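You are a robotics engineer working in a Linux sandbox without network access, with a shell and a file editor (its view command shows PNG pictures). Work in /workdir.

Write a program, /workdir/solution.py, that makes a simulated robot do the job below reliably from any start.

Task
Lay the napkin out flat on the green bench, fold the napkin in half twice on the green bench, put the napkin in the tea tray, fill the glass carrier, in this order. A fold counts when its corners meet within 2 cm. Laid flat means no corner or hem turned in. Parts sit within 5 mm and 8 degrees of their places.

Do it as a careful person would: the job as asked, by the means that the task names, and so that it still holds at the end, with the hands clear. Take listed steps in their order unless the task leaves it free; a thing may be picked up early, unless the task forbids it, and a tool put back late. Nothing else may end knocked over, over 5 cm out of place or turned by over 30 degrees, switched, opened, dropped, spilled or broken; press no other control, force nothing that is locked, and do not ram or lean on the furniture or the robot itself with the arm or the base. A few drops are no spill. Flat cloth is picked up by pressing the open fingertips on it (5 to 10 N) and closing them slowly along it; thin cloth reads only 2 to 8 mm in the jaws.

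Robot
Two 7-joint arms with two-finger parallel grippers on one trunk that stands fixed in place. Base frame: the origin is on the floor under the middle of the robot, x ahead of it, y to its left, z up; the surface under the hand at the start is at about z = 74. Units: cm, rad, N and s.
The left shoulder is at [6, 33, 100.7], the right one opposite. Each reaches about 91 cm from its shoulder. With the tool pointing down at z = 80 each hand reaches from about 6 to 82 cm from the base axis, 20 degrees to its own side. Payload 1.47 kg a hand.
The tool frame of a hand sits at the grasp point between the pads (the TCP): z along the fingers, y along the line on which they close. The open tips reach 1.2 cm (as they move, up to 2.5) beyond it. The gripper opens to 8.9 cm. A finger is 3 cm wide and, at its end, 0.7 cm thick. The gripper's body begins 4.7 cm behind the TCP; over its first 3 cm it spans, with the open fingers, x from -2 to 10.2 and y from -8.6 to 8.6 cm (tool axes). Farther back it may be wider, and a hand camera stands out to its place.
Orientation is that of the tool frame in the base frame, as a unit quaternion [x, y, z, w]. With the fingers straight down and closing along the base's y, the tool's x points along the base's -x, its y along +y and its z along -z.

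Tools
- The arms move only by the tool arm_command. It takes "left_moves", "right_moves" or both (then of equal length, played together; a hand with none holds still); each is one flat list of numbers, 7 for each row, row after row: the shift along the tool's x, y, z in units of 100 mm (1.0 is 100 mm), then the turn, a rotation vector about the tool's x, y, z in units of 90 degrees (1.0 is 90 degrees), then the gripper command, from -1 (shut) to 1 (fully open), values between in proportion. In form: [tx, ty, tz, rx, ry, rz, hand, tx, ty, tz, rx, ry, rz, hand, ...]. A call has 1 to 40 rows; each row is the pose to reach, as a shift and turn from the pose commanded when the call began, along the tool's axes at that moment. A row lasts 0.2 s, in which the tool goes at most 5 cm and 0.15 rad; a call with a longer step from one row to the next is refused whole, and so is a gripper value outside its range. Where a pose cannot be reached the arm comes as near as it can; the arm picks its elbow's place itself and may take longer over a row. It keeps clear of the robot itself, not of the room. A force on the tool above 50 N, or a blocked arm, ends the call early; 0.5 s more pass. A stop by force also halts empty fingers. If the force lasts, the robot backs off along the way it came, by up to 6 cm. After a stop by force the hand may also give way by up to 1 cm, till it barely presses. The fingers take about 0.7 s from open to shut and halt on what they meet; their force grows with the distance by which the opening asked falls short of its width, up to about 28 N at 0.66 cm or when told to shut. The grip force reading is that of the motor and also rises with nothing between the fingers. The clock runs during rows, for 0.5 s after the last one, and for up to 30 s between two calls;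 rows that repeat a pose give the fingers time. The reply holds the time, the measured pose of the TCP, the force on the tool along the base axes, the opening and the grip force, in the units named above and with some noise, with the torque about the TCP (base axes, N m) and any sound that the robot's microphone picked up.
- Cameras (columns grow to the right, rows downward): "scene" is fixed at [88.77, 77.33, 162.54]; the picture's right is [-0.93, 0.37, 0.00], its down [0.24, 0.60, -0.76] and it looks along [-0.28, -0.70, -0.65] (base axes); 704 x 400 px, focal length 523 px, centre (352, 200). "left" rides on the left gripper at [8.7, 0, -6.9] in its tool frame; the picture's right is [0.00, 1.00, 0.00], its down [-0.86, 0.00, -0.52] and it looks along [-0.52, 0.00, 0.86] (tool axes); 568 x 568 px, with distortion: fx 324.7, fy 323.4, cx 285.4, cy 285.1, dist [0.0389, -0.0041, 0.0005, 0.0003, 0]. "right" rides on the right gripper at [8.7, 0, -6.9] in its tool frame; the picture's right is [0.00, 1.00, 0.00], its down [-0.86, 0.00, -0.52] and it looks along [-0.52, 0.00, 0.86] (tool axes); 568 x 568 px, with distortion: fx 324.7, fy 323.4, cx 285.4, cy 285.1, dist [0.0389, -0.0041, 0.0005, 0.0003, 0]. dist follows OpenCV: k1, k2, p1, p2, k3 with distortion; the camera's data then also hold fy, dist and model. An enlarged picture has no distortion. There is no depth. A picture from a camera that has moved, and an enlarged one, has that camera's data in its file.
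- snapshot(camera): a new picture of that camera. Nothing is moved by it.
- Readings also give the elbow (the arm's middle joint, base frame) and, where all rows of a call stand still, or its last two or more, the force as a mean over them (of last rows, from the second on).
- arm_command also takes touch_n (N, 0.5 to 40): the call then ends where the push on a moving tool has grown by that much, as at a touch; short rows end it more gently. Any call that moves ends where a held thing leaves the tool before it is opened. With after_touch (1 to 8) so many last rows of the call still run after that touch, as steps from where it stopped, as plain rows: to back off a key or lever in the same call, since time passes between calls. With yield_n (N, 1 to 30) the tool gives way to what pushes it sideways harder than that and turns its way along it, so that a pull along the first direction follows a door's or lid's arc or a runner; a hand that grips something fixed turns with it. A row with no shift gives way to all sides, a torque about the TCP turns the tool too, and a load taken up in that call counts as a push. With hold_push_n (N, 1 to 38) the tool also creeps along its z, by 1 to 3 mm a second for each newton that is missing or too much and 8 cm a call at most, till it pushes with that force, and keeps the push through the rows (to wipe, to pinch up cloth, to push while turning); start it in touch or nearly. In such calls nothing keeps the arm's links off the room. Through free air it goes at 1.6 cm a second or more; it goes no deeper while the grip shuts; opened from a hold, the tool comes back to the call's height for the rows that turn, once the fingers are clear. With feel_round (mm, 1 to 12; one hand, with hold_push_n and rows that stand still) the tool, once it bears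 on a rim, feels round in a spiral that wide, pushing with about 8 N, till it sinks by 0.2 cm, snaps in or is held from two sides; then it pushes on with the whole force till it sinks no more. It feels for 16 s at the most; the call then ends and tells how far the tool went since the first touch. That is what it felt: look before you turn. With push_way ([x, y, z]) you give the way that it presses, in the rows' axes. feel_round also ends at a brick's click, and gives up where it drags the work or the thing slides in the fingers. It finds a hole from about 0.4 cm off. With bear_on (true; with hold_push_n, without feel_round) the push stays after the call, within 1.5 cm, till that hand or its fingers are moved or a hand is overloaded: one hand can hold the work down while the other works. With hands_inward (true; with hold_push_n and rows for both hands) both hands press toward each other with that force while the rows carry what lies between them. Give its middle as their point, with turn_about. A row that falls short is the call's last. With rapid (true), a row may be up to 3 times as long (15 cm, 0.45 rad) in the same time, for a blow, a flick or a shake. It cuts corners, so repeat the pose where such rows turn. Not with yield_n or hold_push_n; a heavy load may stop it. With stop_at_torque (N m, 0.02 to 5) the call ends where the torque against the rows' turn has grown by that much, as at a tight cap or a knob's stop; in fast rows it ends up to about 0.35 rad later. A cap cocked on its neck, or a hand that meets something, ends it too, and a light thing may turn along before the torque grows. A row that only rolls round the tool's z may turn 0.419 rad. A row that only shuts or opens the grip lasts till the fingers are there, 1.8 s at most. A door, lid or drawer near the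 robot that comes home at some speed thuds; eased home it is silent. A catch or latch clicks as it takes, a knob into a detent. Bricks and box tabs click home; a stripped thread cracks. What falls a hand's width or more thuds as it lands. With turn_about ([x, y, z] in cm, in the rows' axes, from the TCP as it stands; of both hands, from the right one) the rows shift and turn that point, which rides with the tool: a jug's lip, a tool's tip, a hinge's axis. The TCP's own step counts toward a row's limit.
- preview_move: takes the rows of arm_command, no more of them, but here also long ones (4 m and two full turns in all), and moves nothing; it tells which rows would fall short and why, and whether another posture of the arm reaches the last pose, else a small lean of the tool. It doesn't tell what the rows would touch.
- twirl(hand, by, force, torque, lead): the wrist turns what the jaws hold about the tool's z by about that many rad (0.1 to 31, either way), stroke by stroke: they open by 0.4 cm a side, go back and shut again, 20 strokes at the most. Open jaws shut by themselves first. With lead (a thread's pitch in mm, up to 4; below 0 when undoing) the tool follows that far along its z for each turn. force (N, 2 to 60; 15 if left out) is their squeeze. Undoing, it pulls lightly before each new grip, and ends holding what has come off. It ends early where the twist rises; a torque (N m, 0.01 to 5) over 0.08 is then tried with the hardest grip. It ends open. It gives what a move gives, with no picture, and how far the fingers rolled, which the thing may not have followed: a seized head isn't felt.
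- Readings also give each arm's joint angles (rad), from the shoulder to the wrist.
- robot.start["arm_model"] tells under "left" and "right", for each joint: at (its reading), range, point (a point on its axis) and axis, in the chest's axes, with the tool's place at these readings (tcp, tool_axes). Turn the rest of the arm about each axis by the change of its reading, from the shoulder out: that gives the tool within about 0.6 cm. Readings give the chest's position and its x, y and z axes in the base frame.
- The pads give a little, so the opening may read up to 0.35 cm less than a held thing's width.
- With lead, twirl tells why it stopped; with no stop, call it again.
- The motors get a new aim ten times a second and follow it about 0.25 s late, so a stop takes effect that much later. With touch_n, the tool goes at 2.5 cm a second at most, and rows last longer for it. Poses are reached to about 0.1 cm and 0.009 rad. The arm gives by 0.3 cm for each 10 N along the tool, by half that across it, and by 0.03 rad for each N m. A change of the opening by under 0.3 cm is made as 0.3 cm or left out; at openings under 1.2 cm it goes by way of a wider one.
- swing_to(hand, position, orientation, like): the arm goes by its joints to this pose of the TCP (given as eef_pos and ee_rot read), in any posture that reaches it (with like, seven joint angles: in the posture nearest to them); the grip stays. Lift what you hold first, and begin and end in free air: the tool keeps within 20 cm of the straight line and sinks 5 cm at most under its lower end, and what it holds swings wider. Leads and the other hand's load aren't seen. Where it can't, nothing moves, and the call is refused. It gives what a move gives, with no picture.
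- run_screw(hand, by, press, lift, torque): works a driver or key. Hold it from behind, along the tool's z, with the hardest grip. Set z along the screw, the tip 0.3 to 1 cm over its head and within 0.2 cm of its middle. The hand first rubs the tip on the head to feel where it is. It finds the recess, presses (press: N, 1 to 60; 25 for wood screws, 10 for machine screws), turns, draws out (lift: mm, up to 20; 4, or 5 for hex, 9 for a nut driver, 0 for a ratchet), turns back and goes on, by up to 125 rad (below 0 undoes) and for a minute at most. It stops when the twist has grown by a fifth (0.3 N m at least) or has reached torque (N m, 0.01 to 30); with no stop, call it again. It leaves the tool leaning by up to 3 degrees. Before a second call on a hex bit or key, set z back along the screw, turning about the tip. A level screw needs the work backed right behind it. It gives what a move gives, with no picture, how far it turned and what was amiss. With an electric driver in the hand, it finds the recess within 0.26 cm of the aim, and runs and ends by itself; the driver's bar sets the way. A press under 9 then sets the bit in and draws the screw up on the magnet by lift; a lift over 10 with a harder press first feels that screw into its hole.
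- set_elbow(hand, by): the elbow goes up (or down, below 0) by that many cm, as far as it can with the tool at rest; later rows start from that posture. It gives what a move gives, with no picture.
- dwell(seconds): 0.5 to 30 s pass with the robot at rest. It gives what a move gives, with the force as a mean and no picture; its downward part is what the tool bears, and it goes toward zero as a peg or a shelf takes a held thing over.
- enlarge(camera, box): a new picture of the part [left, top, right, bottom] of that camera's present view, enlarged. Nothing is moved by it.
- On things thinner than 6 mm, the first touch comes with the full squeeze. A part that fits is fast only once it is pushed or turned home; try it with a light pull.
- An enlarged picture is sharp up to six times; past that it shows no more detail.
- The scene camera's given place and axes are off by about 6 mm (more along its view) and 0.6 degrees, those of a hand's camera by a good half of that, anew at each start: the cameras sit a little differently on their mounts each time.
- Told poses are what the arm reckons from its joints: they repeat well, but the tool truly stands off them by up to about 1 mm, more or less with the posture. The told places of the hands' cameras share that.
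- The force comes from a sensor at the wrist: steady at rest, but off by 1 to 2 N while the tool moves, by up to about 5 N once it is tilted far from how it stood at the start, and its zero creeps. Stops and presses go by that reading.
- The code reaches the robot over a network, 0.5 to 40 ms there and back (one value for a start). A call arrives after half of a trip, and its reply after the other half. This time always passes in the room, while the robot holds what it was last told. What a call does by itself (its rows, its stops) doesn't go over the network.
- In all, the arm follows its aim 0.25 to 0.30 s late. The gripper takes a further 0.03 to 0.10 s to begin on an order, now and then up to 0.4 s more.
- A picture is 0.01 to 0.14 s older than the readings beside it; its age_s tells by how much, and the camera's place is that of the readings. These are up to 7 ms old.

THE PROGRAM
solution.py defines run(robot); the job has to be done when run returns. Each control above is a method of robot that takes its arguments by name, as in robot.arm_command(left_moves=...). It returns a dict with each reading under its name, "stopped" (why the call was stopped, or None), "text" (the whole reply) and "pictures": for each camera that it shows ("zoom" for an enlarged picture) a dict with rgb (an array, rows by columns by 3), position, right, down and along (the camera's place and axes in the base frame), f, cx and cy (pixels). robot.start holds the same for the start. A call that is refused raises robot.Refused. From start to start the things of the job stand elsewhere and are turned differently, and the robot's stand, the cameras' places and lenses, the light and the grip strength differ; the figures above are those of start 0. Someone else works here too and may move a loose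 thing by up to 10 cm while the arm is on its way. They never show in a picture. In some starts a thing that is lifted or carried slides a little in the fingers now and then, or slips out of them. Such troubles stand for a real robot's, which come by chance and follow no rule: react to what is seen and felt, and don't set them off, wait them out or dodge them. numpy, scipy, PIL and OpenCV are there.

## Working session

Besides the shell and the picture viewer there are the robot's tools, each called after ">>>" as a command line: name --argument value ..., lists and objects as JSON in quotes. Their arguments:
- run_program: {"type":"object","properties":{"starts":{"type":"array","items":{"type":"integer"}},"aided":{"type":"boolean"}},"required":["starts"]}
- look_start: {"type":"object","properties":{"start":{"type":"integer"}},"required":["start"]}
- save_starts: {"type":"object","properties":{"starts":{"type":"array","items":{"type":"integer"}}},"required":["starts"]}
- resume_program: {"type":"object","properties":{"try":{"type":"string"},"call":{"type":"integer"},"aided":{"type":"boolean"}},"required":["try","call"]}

Start 0 reads:
time_s: 0.0
left_eef_pos: [45.03, 10.73, 105.0]
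left_ee_rot: [0.0, 1.0, 0.0, 0.0]
left_wrist_force: [0.0, 0.0, 0.0]
left_torque: [0.0, 0.0, 0.0]
left_gripper_width: 8.87
left_gripper_force: 0.0
left_joint angles: [0.478, -0.103, 0.038, 1.916, 0.003, 1.328, -2.625]
left_elbow: [7.9, 31.8, 130.42]
right_eef_pos: [43.3, -31.24, 101.88]
right_ee_rot: [0.0, 1.0, 0.0, 0.0]
right_wrist_force: [0.0, 0.0, 0.0]
right_torque: [0.0, 0.0, 0.0]
right_gripper_width: 8.87
right_gripper_force: 0.0
right_joint angles: [-1.138, -0.675, 0.92, 2.213, 0.529, 1.407, 2.705]
right_elbow: [3.11, -16.91, 125.49]
chest position: [-0.0, 0.01, 100.71]
chest axes: [[1.0, 0.0004, 0.0], [-0.0004, 1.0, 0.0], [0.0, 0.0, 1.0]]
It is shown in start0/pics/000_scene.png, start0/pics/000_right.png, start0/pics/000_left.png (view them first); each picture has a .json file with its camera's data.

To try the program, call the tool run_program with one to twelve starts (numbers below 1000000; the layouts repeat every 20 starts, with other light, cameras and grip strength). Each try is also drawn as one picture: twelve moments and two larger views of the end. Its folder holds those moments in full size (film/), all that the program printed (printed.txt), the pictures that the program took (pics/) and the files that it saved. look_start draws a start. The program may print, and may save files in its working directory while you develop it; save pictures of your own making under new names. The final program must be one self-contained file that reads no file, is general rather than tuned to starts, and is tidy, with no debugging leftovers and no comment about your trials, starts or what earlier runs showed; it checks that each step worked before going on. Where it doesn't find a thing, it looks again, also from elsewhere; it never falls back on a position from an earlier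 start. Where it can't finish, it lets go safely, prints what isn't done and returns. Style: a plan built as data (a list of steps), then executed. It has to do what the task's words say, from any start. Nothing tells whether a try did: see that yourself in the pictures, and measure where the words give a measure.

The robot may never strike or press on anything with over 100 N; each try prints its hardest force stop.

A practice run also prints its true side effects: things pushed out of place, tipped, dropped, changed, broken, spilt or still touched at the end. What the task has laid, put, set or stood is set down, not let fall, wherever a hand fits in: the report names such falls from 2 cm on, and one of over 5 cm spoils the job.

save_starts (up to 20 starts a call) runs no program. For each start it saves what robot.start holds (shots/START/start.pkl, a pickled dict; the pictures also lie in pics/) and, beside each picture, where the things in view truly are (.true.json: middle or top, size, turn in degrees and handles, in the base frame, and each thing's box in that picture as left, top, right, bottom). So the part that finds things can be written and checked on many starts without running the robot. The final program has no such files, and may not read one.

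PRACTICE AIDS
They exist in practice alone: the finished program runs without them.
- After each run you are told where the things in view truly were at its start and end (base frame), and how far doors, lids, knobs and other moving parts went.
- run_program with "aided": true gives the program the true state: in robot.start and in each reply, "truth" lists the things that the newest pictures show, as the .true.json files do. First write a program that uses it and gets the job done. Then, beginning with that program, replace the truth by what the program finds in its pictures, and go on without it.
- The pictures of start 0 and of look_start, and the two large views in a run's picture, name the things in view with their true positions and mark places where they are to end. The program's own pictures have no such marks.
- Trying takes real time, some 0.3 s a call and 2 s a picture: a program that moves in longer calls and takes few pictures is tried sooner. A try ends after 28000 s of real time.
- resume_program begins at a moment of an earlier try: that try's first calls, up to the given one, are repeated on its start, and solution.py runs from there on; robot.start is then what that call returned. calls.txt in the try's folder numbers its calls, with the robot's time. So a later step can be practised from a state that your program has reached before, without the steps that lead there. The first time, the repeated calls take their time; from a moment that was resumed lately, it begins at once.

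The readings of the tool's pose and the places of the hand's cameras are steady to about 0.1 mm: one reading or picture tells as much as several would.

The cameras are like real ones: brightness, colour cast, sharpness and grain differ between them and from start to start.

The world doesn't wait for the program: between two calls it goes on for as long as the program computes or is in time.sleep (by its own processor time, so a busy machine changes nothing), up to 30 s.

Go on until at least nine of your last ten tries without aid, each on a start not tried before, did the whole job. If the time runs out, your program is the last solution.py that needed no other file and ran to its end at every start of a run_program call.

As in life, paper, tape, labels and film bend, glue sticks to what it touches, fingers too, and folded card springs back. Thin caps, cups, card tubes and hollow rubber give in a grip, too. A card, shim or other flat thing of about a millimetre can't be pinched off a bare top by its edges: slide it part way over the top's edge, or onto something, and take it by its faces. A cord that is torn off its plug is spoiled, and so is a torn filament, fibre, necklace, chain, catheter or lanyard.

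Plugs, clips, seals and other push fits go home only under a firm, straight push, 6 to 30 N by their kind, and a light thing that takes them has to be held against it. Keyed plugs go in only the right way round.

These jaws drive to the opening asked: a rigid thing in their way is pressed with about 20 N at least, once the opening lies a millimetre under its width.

```bash
cd /workdir; ls -laR . | head -50; cat start0/pics/*.json; nproc; free -g; python3 -V; pip list 2>/dev/null
```

```text
.:
total 16
drwxr-xr-x  4 agent agent 4096 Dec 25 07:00 .
drwxr-xr-x 22 root  root  4096 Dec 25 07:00 ..
drwxr-xr-x  2 agent agent 4096 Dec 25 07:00 pics
drwxr-xr-x  3 agent agent 4096 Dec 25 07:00 start0

./pics:
total 8
drwxr-xr-x 2 agent agent 4096 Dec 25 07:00 .
drwxr-xr-x 4 agent agent 4096 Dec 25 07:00 ..

./start0:
total 12
drwxr-xr-x 3 agent agent 4096 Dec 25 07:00 .
drwxr-xr-x 4 agent agent 4096 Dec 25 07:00 ..
drwxr-xr-x 2 agent agent 4096 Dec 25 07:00 pics

./start0/pics:
total 1100
drwxr-xr-x 2 agent agent   4096 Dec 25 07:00 .
drwxr-xr-x 3 agent agent   4096 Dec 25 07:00 ..
-rw-r--r-- 1 agent agent    269 Jan  1  1970 000_left.json
-rw-r--r-- 1 agent agent 348320 Jan  1  1970 000_left.png
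-rw-r--r-- 1 agent agent    271 Jan  1  1970 000_right.json
-rw-r--r-- 1 agent agent 347485 Jan  1  1970 000_right.png
-rw-r--r-- 1 agent agent    194 Jan  1  1970 000_scene.json
-rw-r--r-- 1 agent agent 403817 Jan  1  1970 000_scene.png
{"position": [36.46, 10.71, 111.92], "right": [-0.0008, 1.0, 0.0008], "down": [0.8554, 0.0003, 0.518], "along": [0.518, 0.0011, -0.8554], "f": 324.7, "cx": 285.4, "cy": 285.1, "fy": 323.4, "dist": [0.0389, -0.0041, 0.0005, 0.0003, 0], "model": "radial", "age_s": 0.122}{"position": [34.58, -31.17, 108.97], "right": [-0.0009, 1.0, 0.0003], "down": [0.8555, 0.0007, 0.5179], "along": [0.5179, 0.0006, -0.8555], "f": 324.7, "cx": 285.4, "cy": 285.1, "fy": 323.4, "dist": [0.0389, -0.0041, 0.0005, 0.0003, 0], "model": "radial", "age_s": 0.11}{"position": [88.77, 77.33, 162.54], "right": [-0.9282, 0.372, 0.0], "down": [0.2422, 0.6044, -0.759], "along": [-0.2823, -0.7045, -0.6511], "f": 523.2, "cx": 352.0, "cy": 200.0, "age_s": 0.115}2
               total        used        free      shared  buff/cache   available
Mem:               3           0           3           0           0           3
Swap:              0           0           0
Python 3.13.15
```

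View /workdir/start0/pics/000_scene.png

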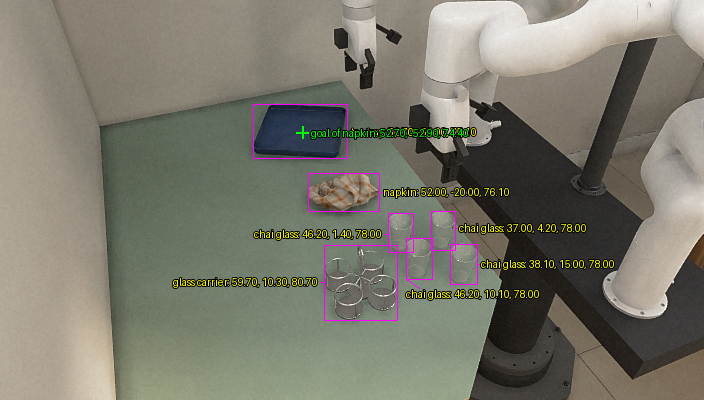

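View /workdir/start0/pics/000_right.png

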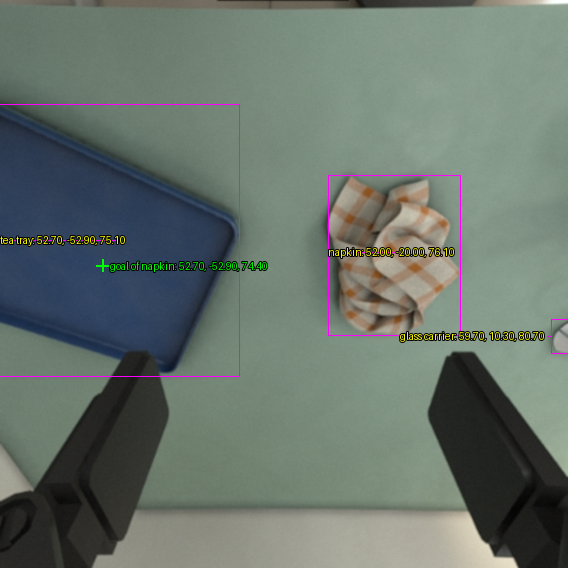

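View /workdir/start0/pics/000_left.png

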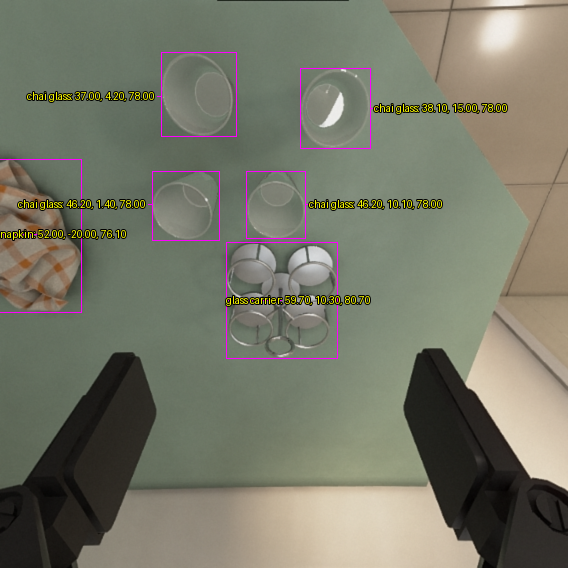

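>>> save_starts --starts '[0,1,2,3,4,5,6,7,8,9,10,11,12,13,14,15,16,17,18,19]'

```text
shots/0: start.pkl, pics/000_scene.true.json, pics/000_right.true.json, pics/000_left.true.json
shots/1: start.pkl, pics/000_scene.true.json, pics/000_right.true.json, pics/000_left.true.json
shots/2: start.pkl, pics/000_scene.true.json, pics/000_right.true.json, pics/000_left.true.json
shots/3: start.pkl, pics/000_scene.true.json, pics/000_right.true.json, pics/000_left.true.json
shots/4: start.pkl, pics/000_scene.true.json, pics/000_right.true.json, pics/000_left.true.json
shots/5: start.pkl, pics/000_scene.true.json, pics/000_right.true.json, pics/000_left.true.json
shots/6: start.pkl, pics/000_scene.true.json, pics/000_right.true.json, pics/000_left.true.json
shots/7: start.pkl, pics/000_scene.true.json, pics/000_right.true.json, pics/000_left.true.json
shots/8: start.pkl, pics/000_scene.true.json, pics/000_right.true.json, pics/000_left.true.json
shots/9: start.pkl, pics/000_scene.true.json, pics/000_right.true.json, pics/000_left.true.json
shots/10: start.pkl, pics/000_scene.true.json, pics/000_right.true.json, pics/000_left.true.json
shots/11: start.pkl, pics/000_scene.true.json, pics/000_right.true.json, pics/000_left.true.json
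shots/12: start.pkl, pics/000_scene.true.json, pics/000_right.true.json, pics/000_left.true.json
shots/13: start.pkl, pics/000_scene.true.json, pics/000_right.true.json, pics/000_left.true.json
shots/14: start.pkl, pics/000_scene.true.json, pics/000_right.true.json, pics/000_left.true.json
shots/15: start.pkl, pics/000_scene.true.json, pics/000_right.true.json, pics/000_left.true.json
shots/16: start.pkl, pics/000_scene.true.json, pics/000_right.true.json, pics/000_left.true.json
shots/17: start.pkl, pics/000_scene.true.json, pics/000_right.true.json, pics/000_left.true.json
shots/18: start.pkl, pics/000_scene.true.json, pics/000_right.true.json, pics/000_left.true.json
shots/19: start.pkl, pics/000_scene.true.json, pics/000_right.true.json, pics/000_left.true.json
```

```bash
cd /workdir; ls -R shots/0; cat shots/0/pics/000_scene.true.json; echo; python3 -c "
import pickle,pprint
d=pickle.load(open('shots/0/start.pkl','rb'))
for k,v in d.items():
    if k=='pictures':
        for c,p in v.items(): print(c,{a:(b if a!='rgb' else b.shape) for a,b in p.items()})
    else: print(k, ':', v)
"; python3 -c "
import numpy, scipy, cv2, PIL; print(numpy.__version__, scipy.__version__, cv2.__version__, PIL.__version__)
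import pkgutil; print(sorted(m.name for m in pkgutil.iter_modules() if 'site' in str(m.module_finder)))"; which gcc g++ cc clang
```

```text
shots/0:
pics
start.pkl

shots/0/pics:
000_left.json
000_left.png
000_left.true.json
000_right.json
000_right.png
000_right.true.json
000_scene.json
000_scene.png
000_scene.true.json
{"time_s": 0.0, "things": [{"name": "napkin", "centre": [52.0, -20.0, 76.1], "corners": [[42.8, -17.8, 75.0], [42.5, -25.2, 74.6], [60.3, -23.7, 74.8], [58.7, -15.9, 78.0]], "top_z": 81.2, "own_corners": [[53.4, -18.5, 74.1], [42.5, -25.2, 74.6], [46.4, -17.5, 75.2], [53.2, -22.6, 78.9]], "lies_open": 0.17, "box": [308, 173, 379, 211]}, {"name": "green bench", "top": [69.8, -19.8, 74.0], "size": [119.0, 79.0], "yaw": -90.0}, {"name": "tea tray", "top": [52.7, -52.9, 74.4], "size": [24.4, 24.4], "yaw": -117.0}, {"name": "glass carrier", "centre": [59.7, 10.3, 80.7], "size": [13.3, 13.3, 13.3], "yaw": -94.0, "tilt": 0, "foot_top_z": [74.0, 87.3], "box": [324, 245, 397, 320]}, {"name": "chai glass", "centre": [37.0, 4.2, 78.0], "size": [5.5, 5.4, 8.0], "yaw": -87.0, "tilt": 0, "foot_top_z": [74.0, 82.0], "box": [431, 211, 455, 250]}, {"name": "chai glass", "centre": [38.1, 15.0, 78.0], "size": [5.5, 5.4, 8.0], "yaw": -108.0, "tilt": 0, "foot_top_z": [74.0, 82.0], "box": [450, 244, 477, 284]}, {"name": "chai glass", "centre": [46.2, 1.4, 78.0], "size": [5.5, 5.4, 8.0], "yaw": -57.0, "tilt": 0, "foot_top_z": [74.0, 82.0], "box": [388, 213, 413, 252]}, {"name": "chai glass", "centre": [46.2, 10.1, 78.0], "size": [5.5, 5.4, 8.0], "yaw": -86.0, "tilt": 0, "foot_top_z": [74.0, 82.0], "box": [406, 238, 432, 279]}, {"name": "tea tray", "centre": [52.7, -52.9, 75.1], "size": [25.0, 25.0, 2.2], "yaw": -117.0, "tilt": 0, "foot_top_z": [74.0, 76.2], "box": [253, 104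, 347, 158]}]}
stopped : None
text : time_s: 0.0
left_eef_pos: [45.03, 10.73, 105.0]
left_ee_rot: [0.0, 1.0, 0.0, 0.0]
left_wrist_force: [0.0, 0.0, 0.0]
left_torque: [0.0, 0.0, 0.0]
left_gripper_width: 8.87
left_gripper_force: 0.0
left_joint angles: [0.478, -0.103, 0.038, 1.916, 0.003, 1.328, -2.625]
left_elbow: [7.9, 31.8, 130.42]
right_eef_pos: [43.3, -31.24, 101.88]
right_ee_rot: [0.0, 1.0, 0.0, 0.0]
right_wrist_force: [0.0, 0.0, 0.0]
right_torque: [0.0, 0.0, 0.0]
right_gripper_width: 8.87
right_gripper_force: 0.0
right_joint angles: [-1.138, -0.675, 0.92, 2.213, 0.529, 1.407, 2.705]
right_elbow: [3.11, -16.91, 125.49]
chest position: [-0.0, 0.01, 100.71]
chest axes: [[1.0, 0.0004, 0.0], [-0.0004, 1.0, 0.0], [0.0, 0.0, 1.0]]
time_s : 0.0
left_eef_pos : [45.03, 10.73, 105.0]
left_ee_rot : [0.0, 1.0, 0.0, 0.0]
left_wrist_force : [0.0, 0.0, 0.0]
left_torque : [0.0, 0.0, 0.0]
left_gripper_width : 8.87
left_gripper_force : 0.0
left_joint angles : [0.478, -0.103, 0.038, 1.916, 0.003, 1.328, -2.625]
left_elbow : [7.9, 31.8, 130.42]
right_eef_pos : [43.3, -31.24, 101.88]
right_ee_rot : [0.0, 1.0, 0.0, 0.0]
right_wrist_force : [0.0, 0.0, 0.0]
right_torque : [0.0, 0.0, 0.0]
right_gripper_width : 8.87
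right_gripper_force : 0.0
right_joint angles : [-1.138, -0.675, 0.92, 2.213, 0.529, 1.407, 2.705]
right_elbow : [3.11, -16.91, 125.49]
chest position : [-0.0, 0.01, 100.71]
chest axes : [[1.0, 0.0004, 0.0], [-0.0004, 1.0, 0.0], [0.0, 0.0, 1.0]]
scene {'position': array([ 88.77,  77.33, 162.54]), 'right': array([-0.9282,  0.372 ,  0.    ]), 'down': array([ 0.2422,  0.6044, -0.759 ]), 'along': array([-0.2823, -0.7045, -0.6511]), 'f': 523.2, 'cx': 352.0, 'cy': 200.0, 'age_s': 0.115, 'rgb': (400, 704, 3)}
right {'position': array([ 34.58, -31.17, 108.97]), 'right': array([-9.e-04,  1.e+00,  3.e-04]), 'down': array([8.555e-01, 7.000e-04, 5.179e-01]), 'along': array([ 5.179e-01,  6.000e-04, -8.555e-01]), 'f': 324.7, 'cx': 285.4, 'cy': 285.1, 'fy': 323.4, 'dist': array([ 0.0389, -0.0041,  0.0005,  0.0003,  0.    ]), 'model': 'radial', 'age_s': 0.11, 'rgb': (568, 568, 3)}
left {'position': array([ 36.46,  10.71, 111.92]), 'right': array([-8.e-04,  1.e+00,  8.e-04]), 'down': array([8.554e-01, 3.000e-04, 5.180e-01]), 'along': array([ 0.518 ,  0.0011, -0.8554]), 'f': 324.7, 'cx': 285.4, 'cy': 285.1, 'fy': 323.4, 'dist': array([ 0.0389, -0.0041,  0.0005,  0.0003,  0.    ]), 'model': 'radial', 'age_s': 0.122, 'rgb': (568, 568, 3)}
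arm_model : {'left': {'at': [0.47874, -0.10228, 0.0384, 1.91567, 0.00419, 1.32802, -2.62567], 'range': [[-3.05433, 3.05433], [-2.02458, 2.05949], [-3.05433, 3.05433], [-0.05236, 3.15905], [-3.05433, 3.05433], [-1.65806, 3.10669], [-3.05433, 3.05433]], 'point': [[6.0, 33.0, 0.0], [6.0, 33.0, 0.0], [3.34, 34.38, 29.15], [7.88, 31.8, 29.68], [38.41, 14.45, 28.98], [38.41, 14.45, 28.98], [45.02, 10.7, 19.28]], 'axis': [[0.0, 0.0, -1.0], [0.4607, 0.8876, 0.0], [0.0907, -0.0471, -0.9948], [0.4942, 0.8694, 0.0039], [-0.8444, 0.4789, 0.2402], [0.4933, 0.8699, -0.0001], [-0.0001, 0.0002, 1.0]], 'slides': [False, False, False, False, False, False, False], 'tcp': [45.02, 10.7, 4.3], 'tool_axes': [[-1.0, -0.0001, -0.0001], [-0.0001, 1.0, -0.0002], [0.0001, -0.0002, -1.0]]}, 'right': {'at': [-1.13761, -0.67614, 0.91979, 2.21325, 0.52814, 1.40604, 2.70578], 'range': [[-3.05433, 3.05433], [-2.02458, 2.05949], [-3.05433, 3.05433], [-0.05236, 3.15905], [-3.05433, 3.05433], [-1.65806, 3.10669], [-3.05433, 3.05433]], 'point': [[6.0, -33.0, 0.0], [6.0, -33.0, 0.0], [-1.7, -16.36, 22.85], [3.14, -16.86, 24.85], [36.41, -28.04, 25.84], [36.41, -28.04, 25.84], [43.3, -31.26, 16.14]], 'axis': [[0.0, 0.0, 1.0], [0.9076, 0.4198, 0.0], [-0.2627, 0.568, 0.78], [0.2896, 0.8175, -0.4978], [0.8943, -0.4165, -0.1638], [0.4221, 0.9065, -0.0007], [-0.0001, -0.0007, -1.0]], 'slides': [False, False, False, False, False, False, False], 'tcp': [43.29, -31.27, 1.16], 'tool_axes': [[-1.0, -0.0001, 0.0001], [-0.0001, 1.0, -0.0007], [-0.0001, -0.0007, -1.0]]}}
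2.3.5 1.16.1 4.12.0 12.3.0
['OpenGL', 'PIL', 'absl', 'etils', 'fsspec', 'glfw', 'importlib_resources', 'mujoco', 'numpy', 'scipy', 'typing_extensions', 'zipp']which: no gcc in (/usr/local/sbin:/usr/local/bin:/usr/sbin:/usr/bin:/sbin:/bin)
which: no g++ in (/usr/local/sbin:/usr/local/bin:/usr/sbin:/usr/bin:/sbin:/bin)
which: no cc in (/usr/local/sbin:/usr/local/bin:/usr/sbin:/usr/bin:/sbin:/bin)
which: no clang in (/usr/local/sbin:/usr/local/bin:/usr/sbin:/usr/bin:/sbin:/bin)
```

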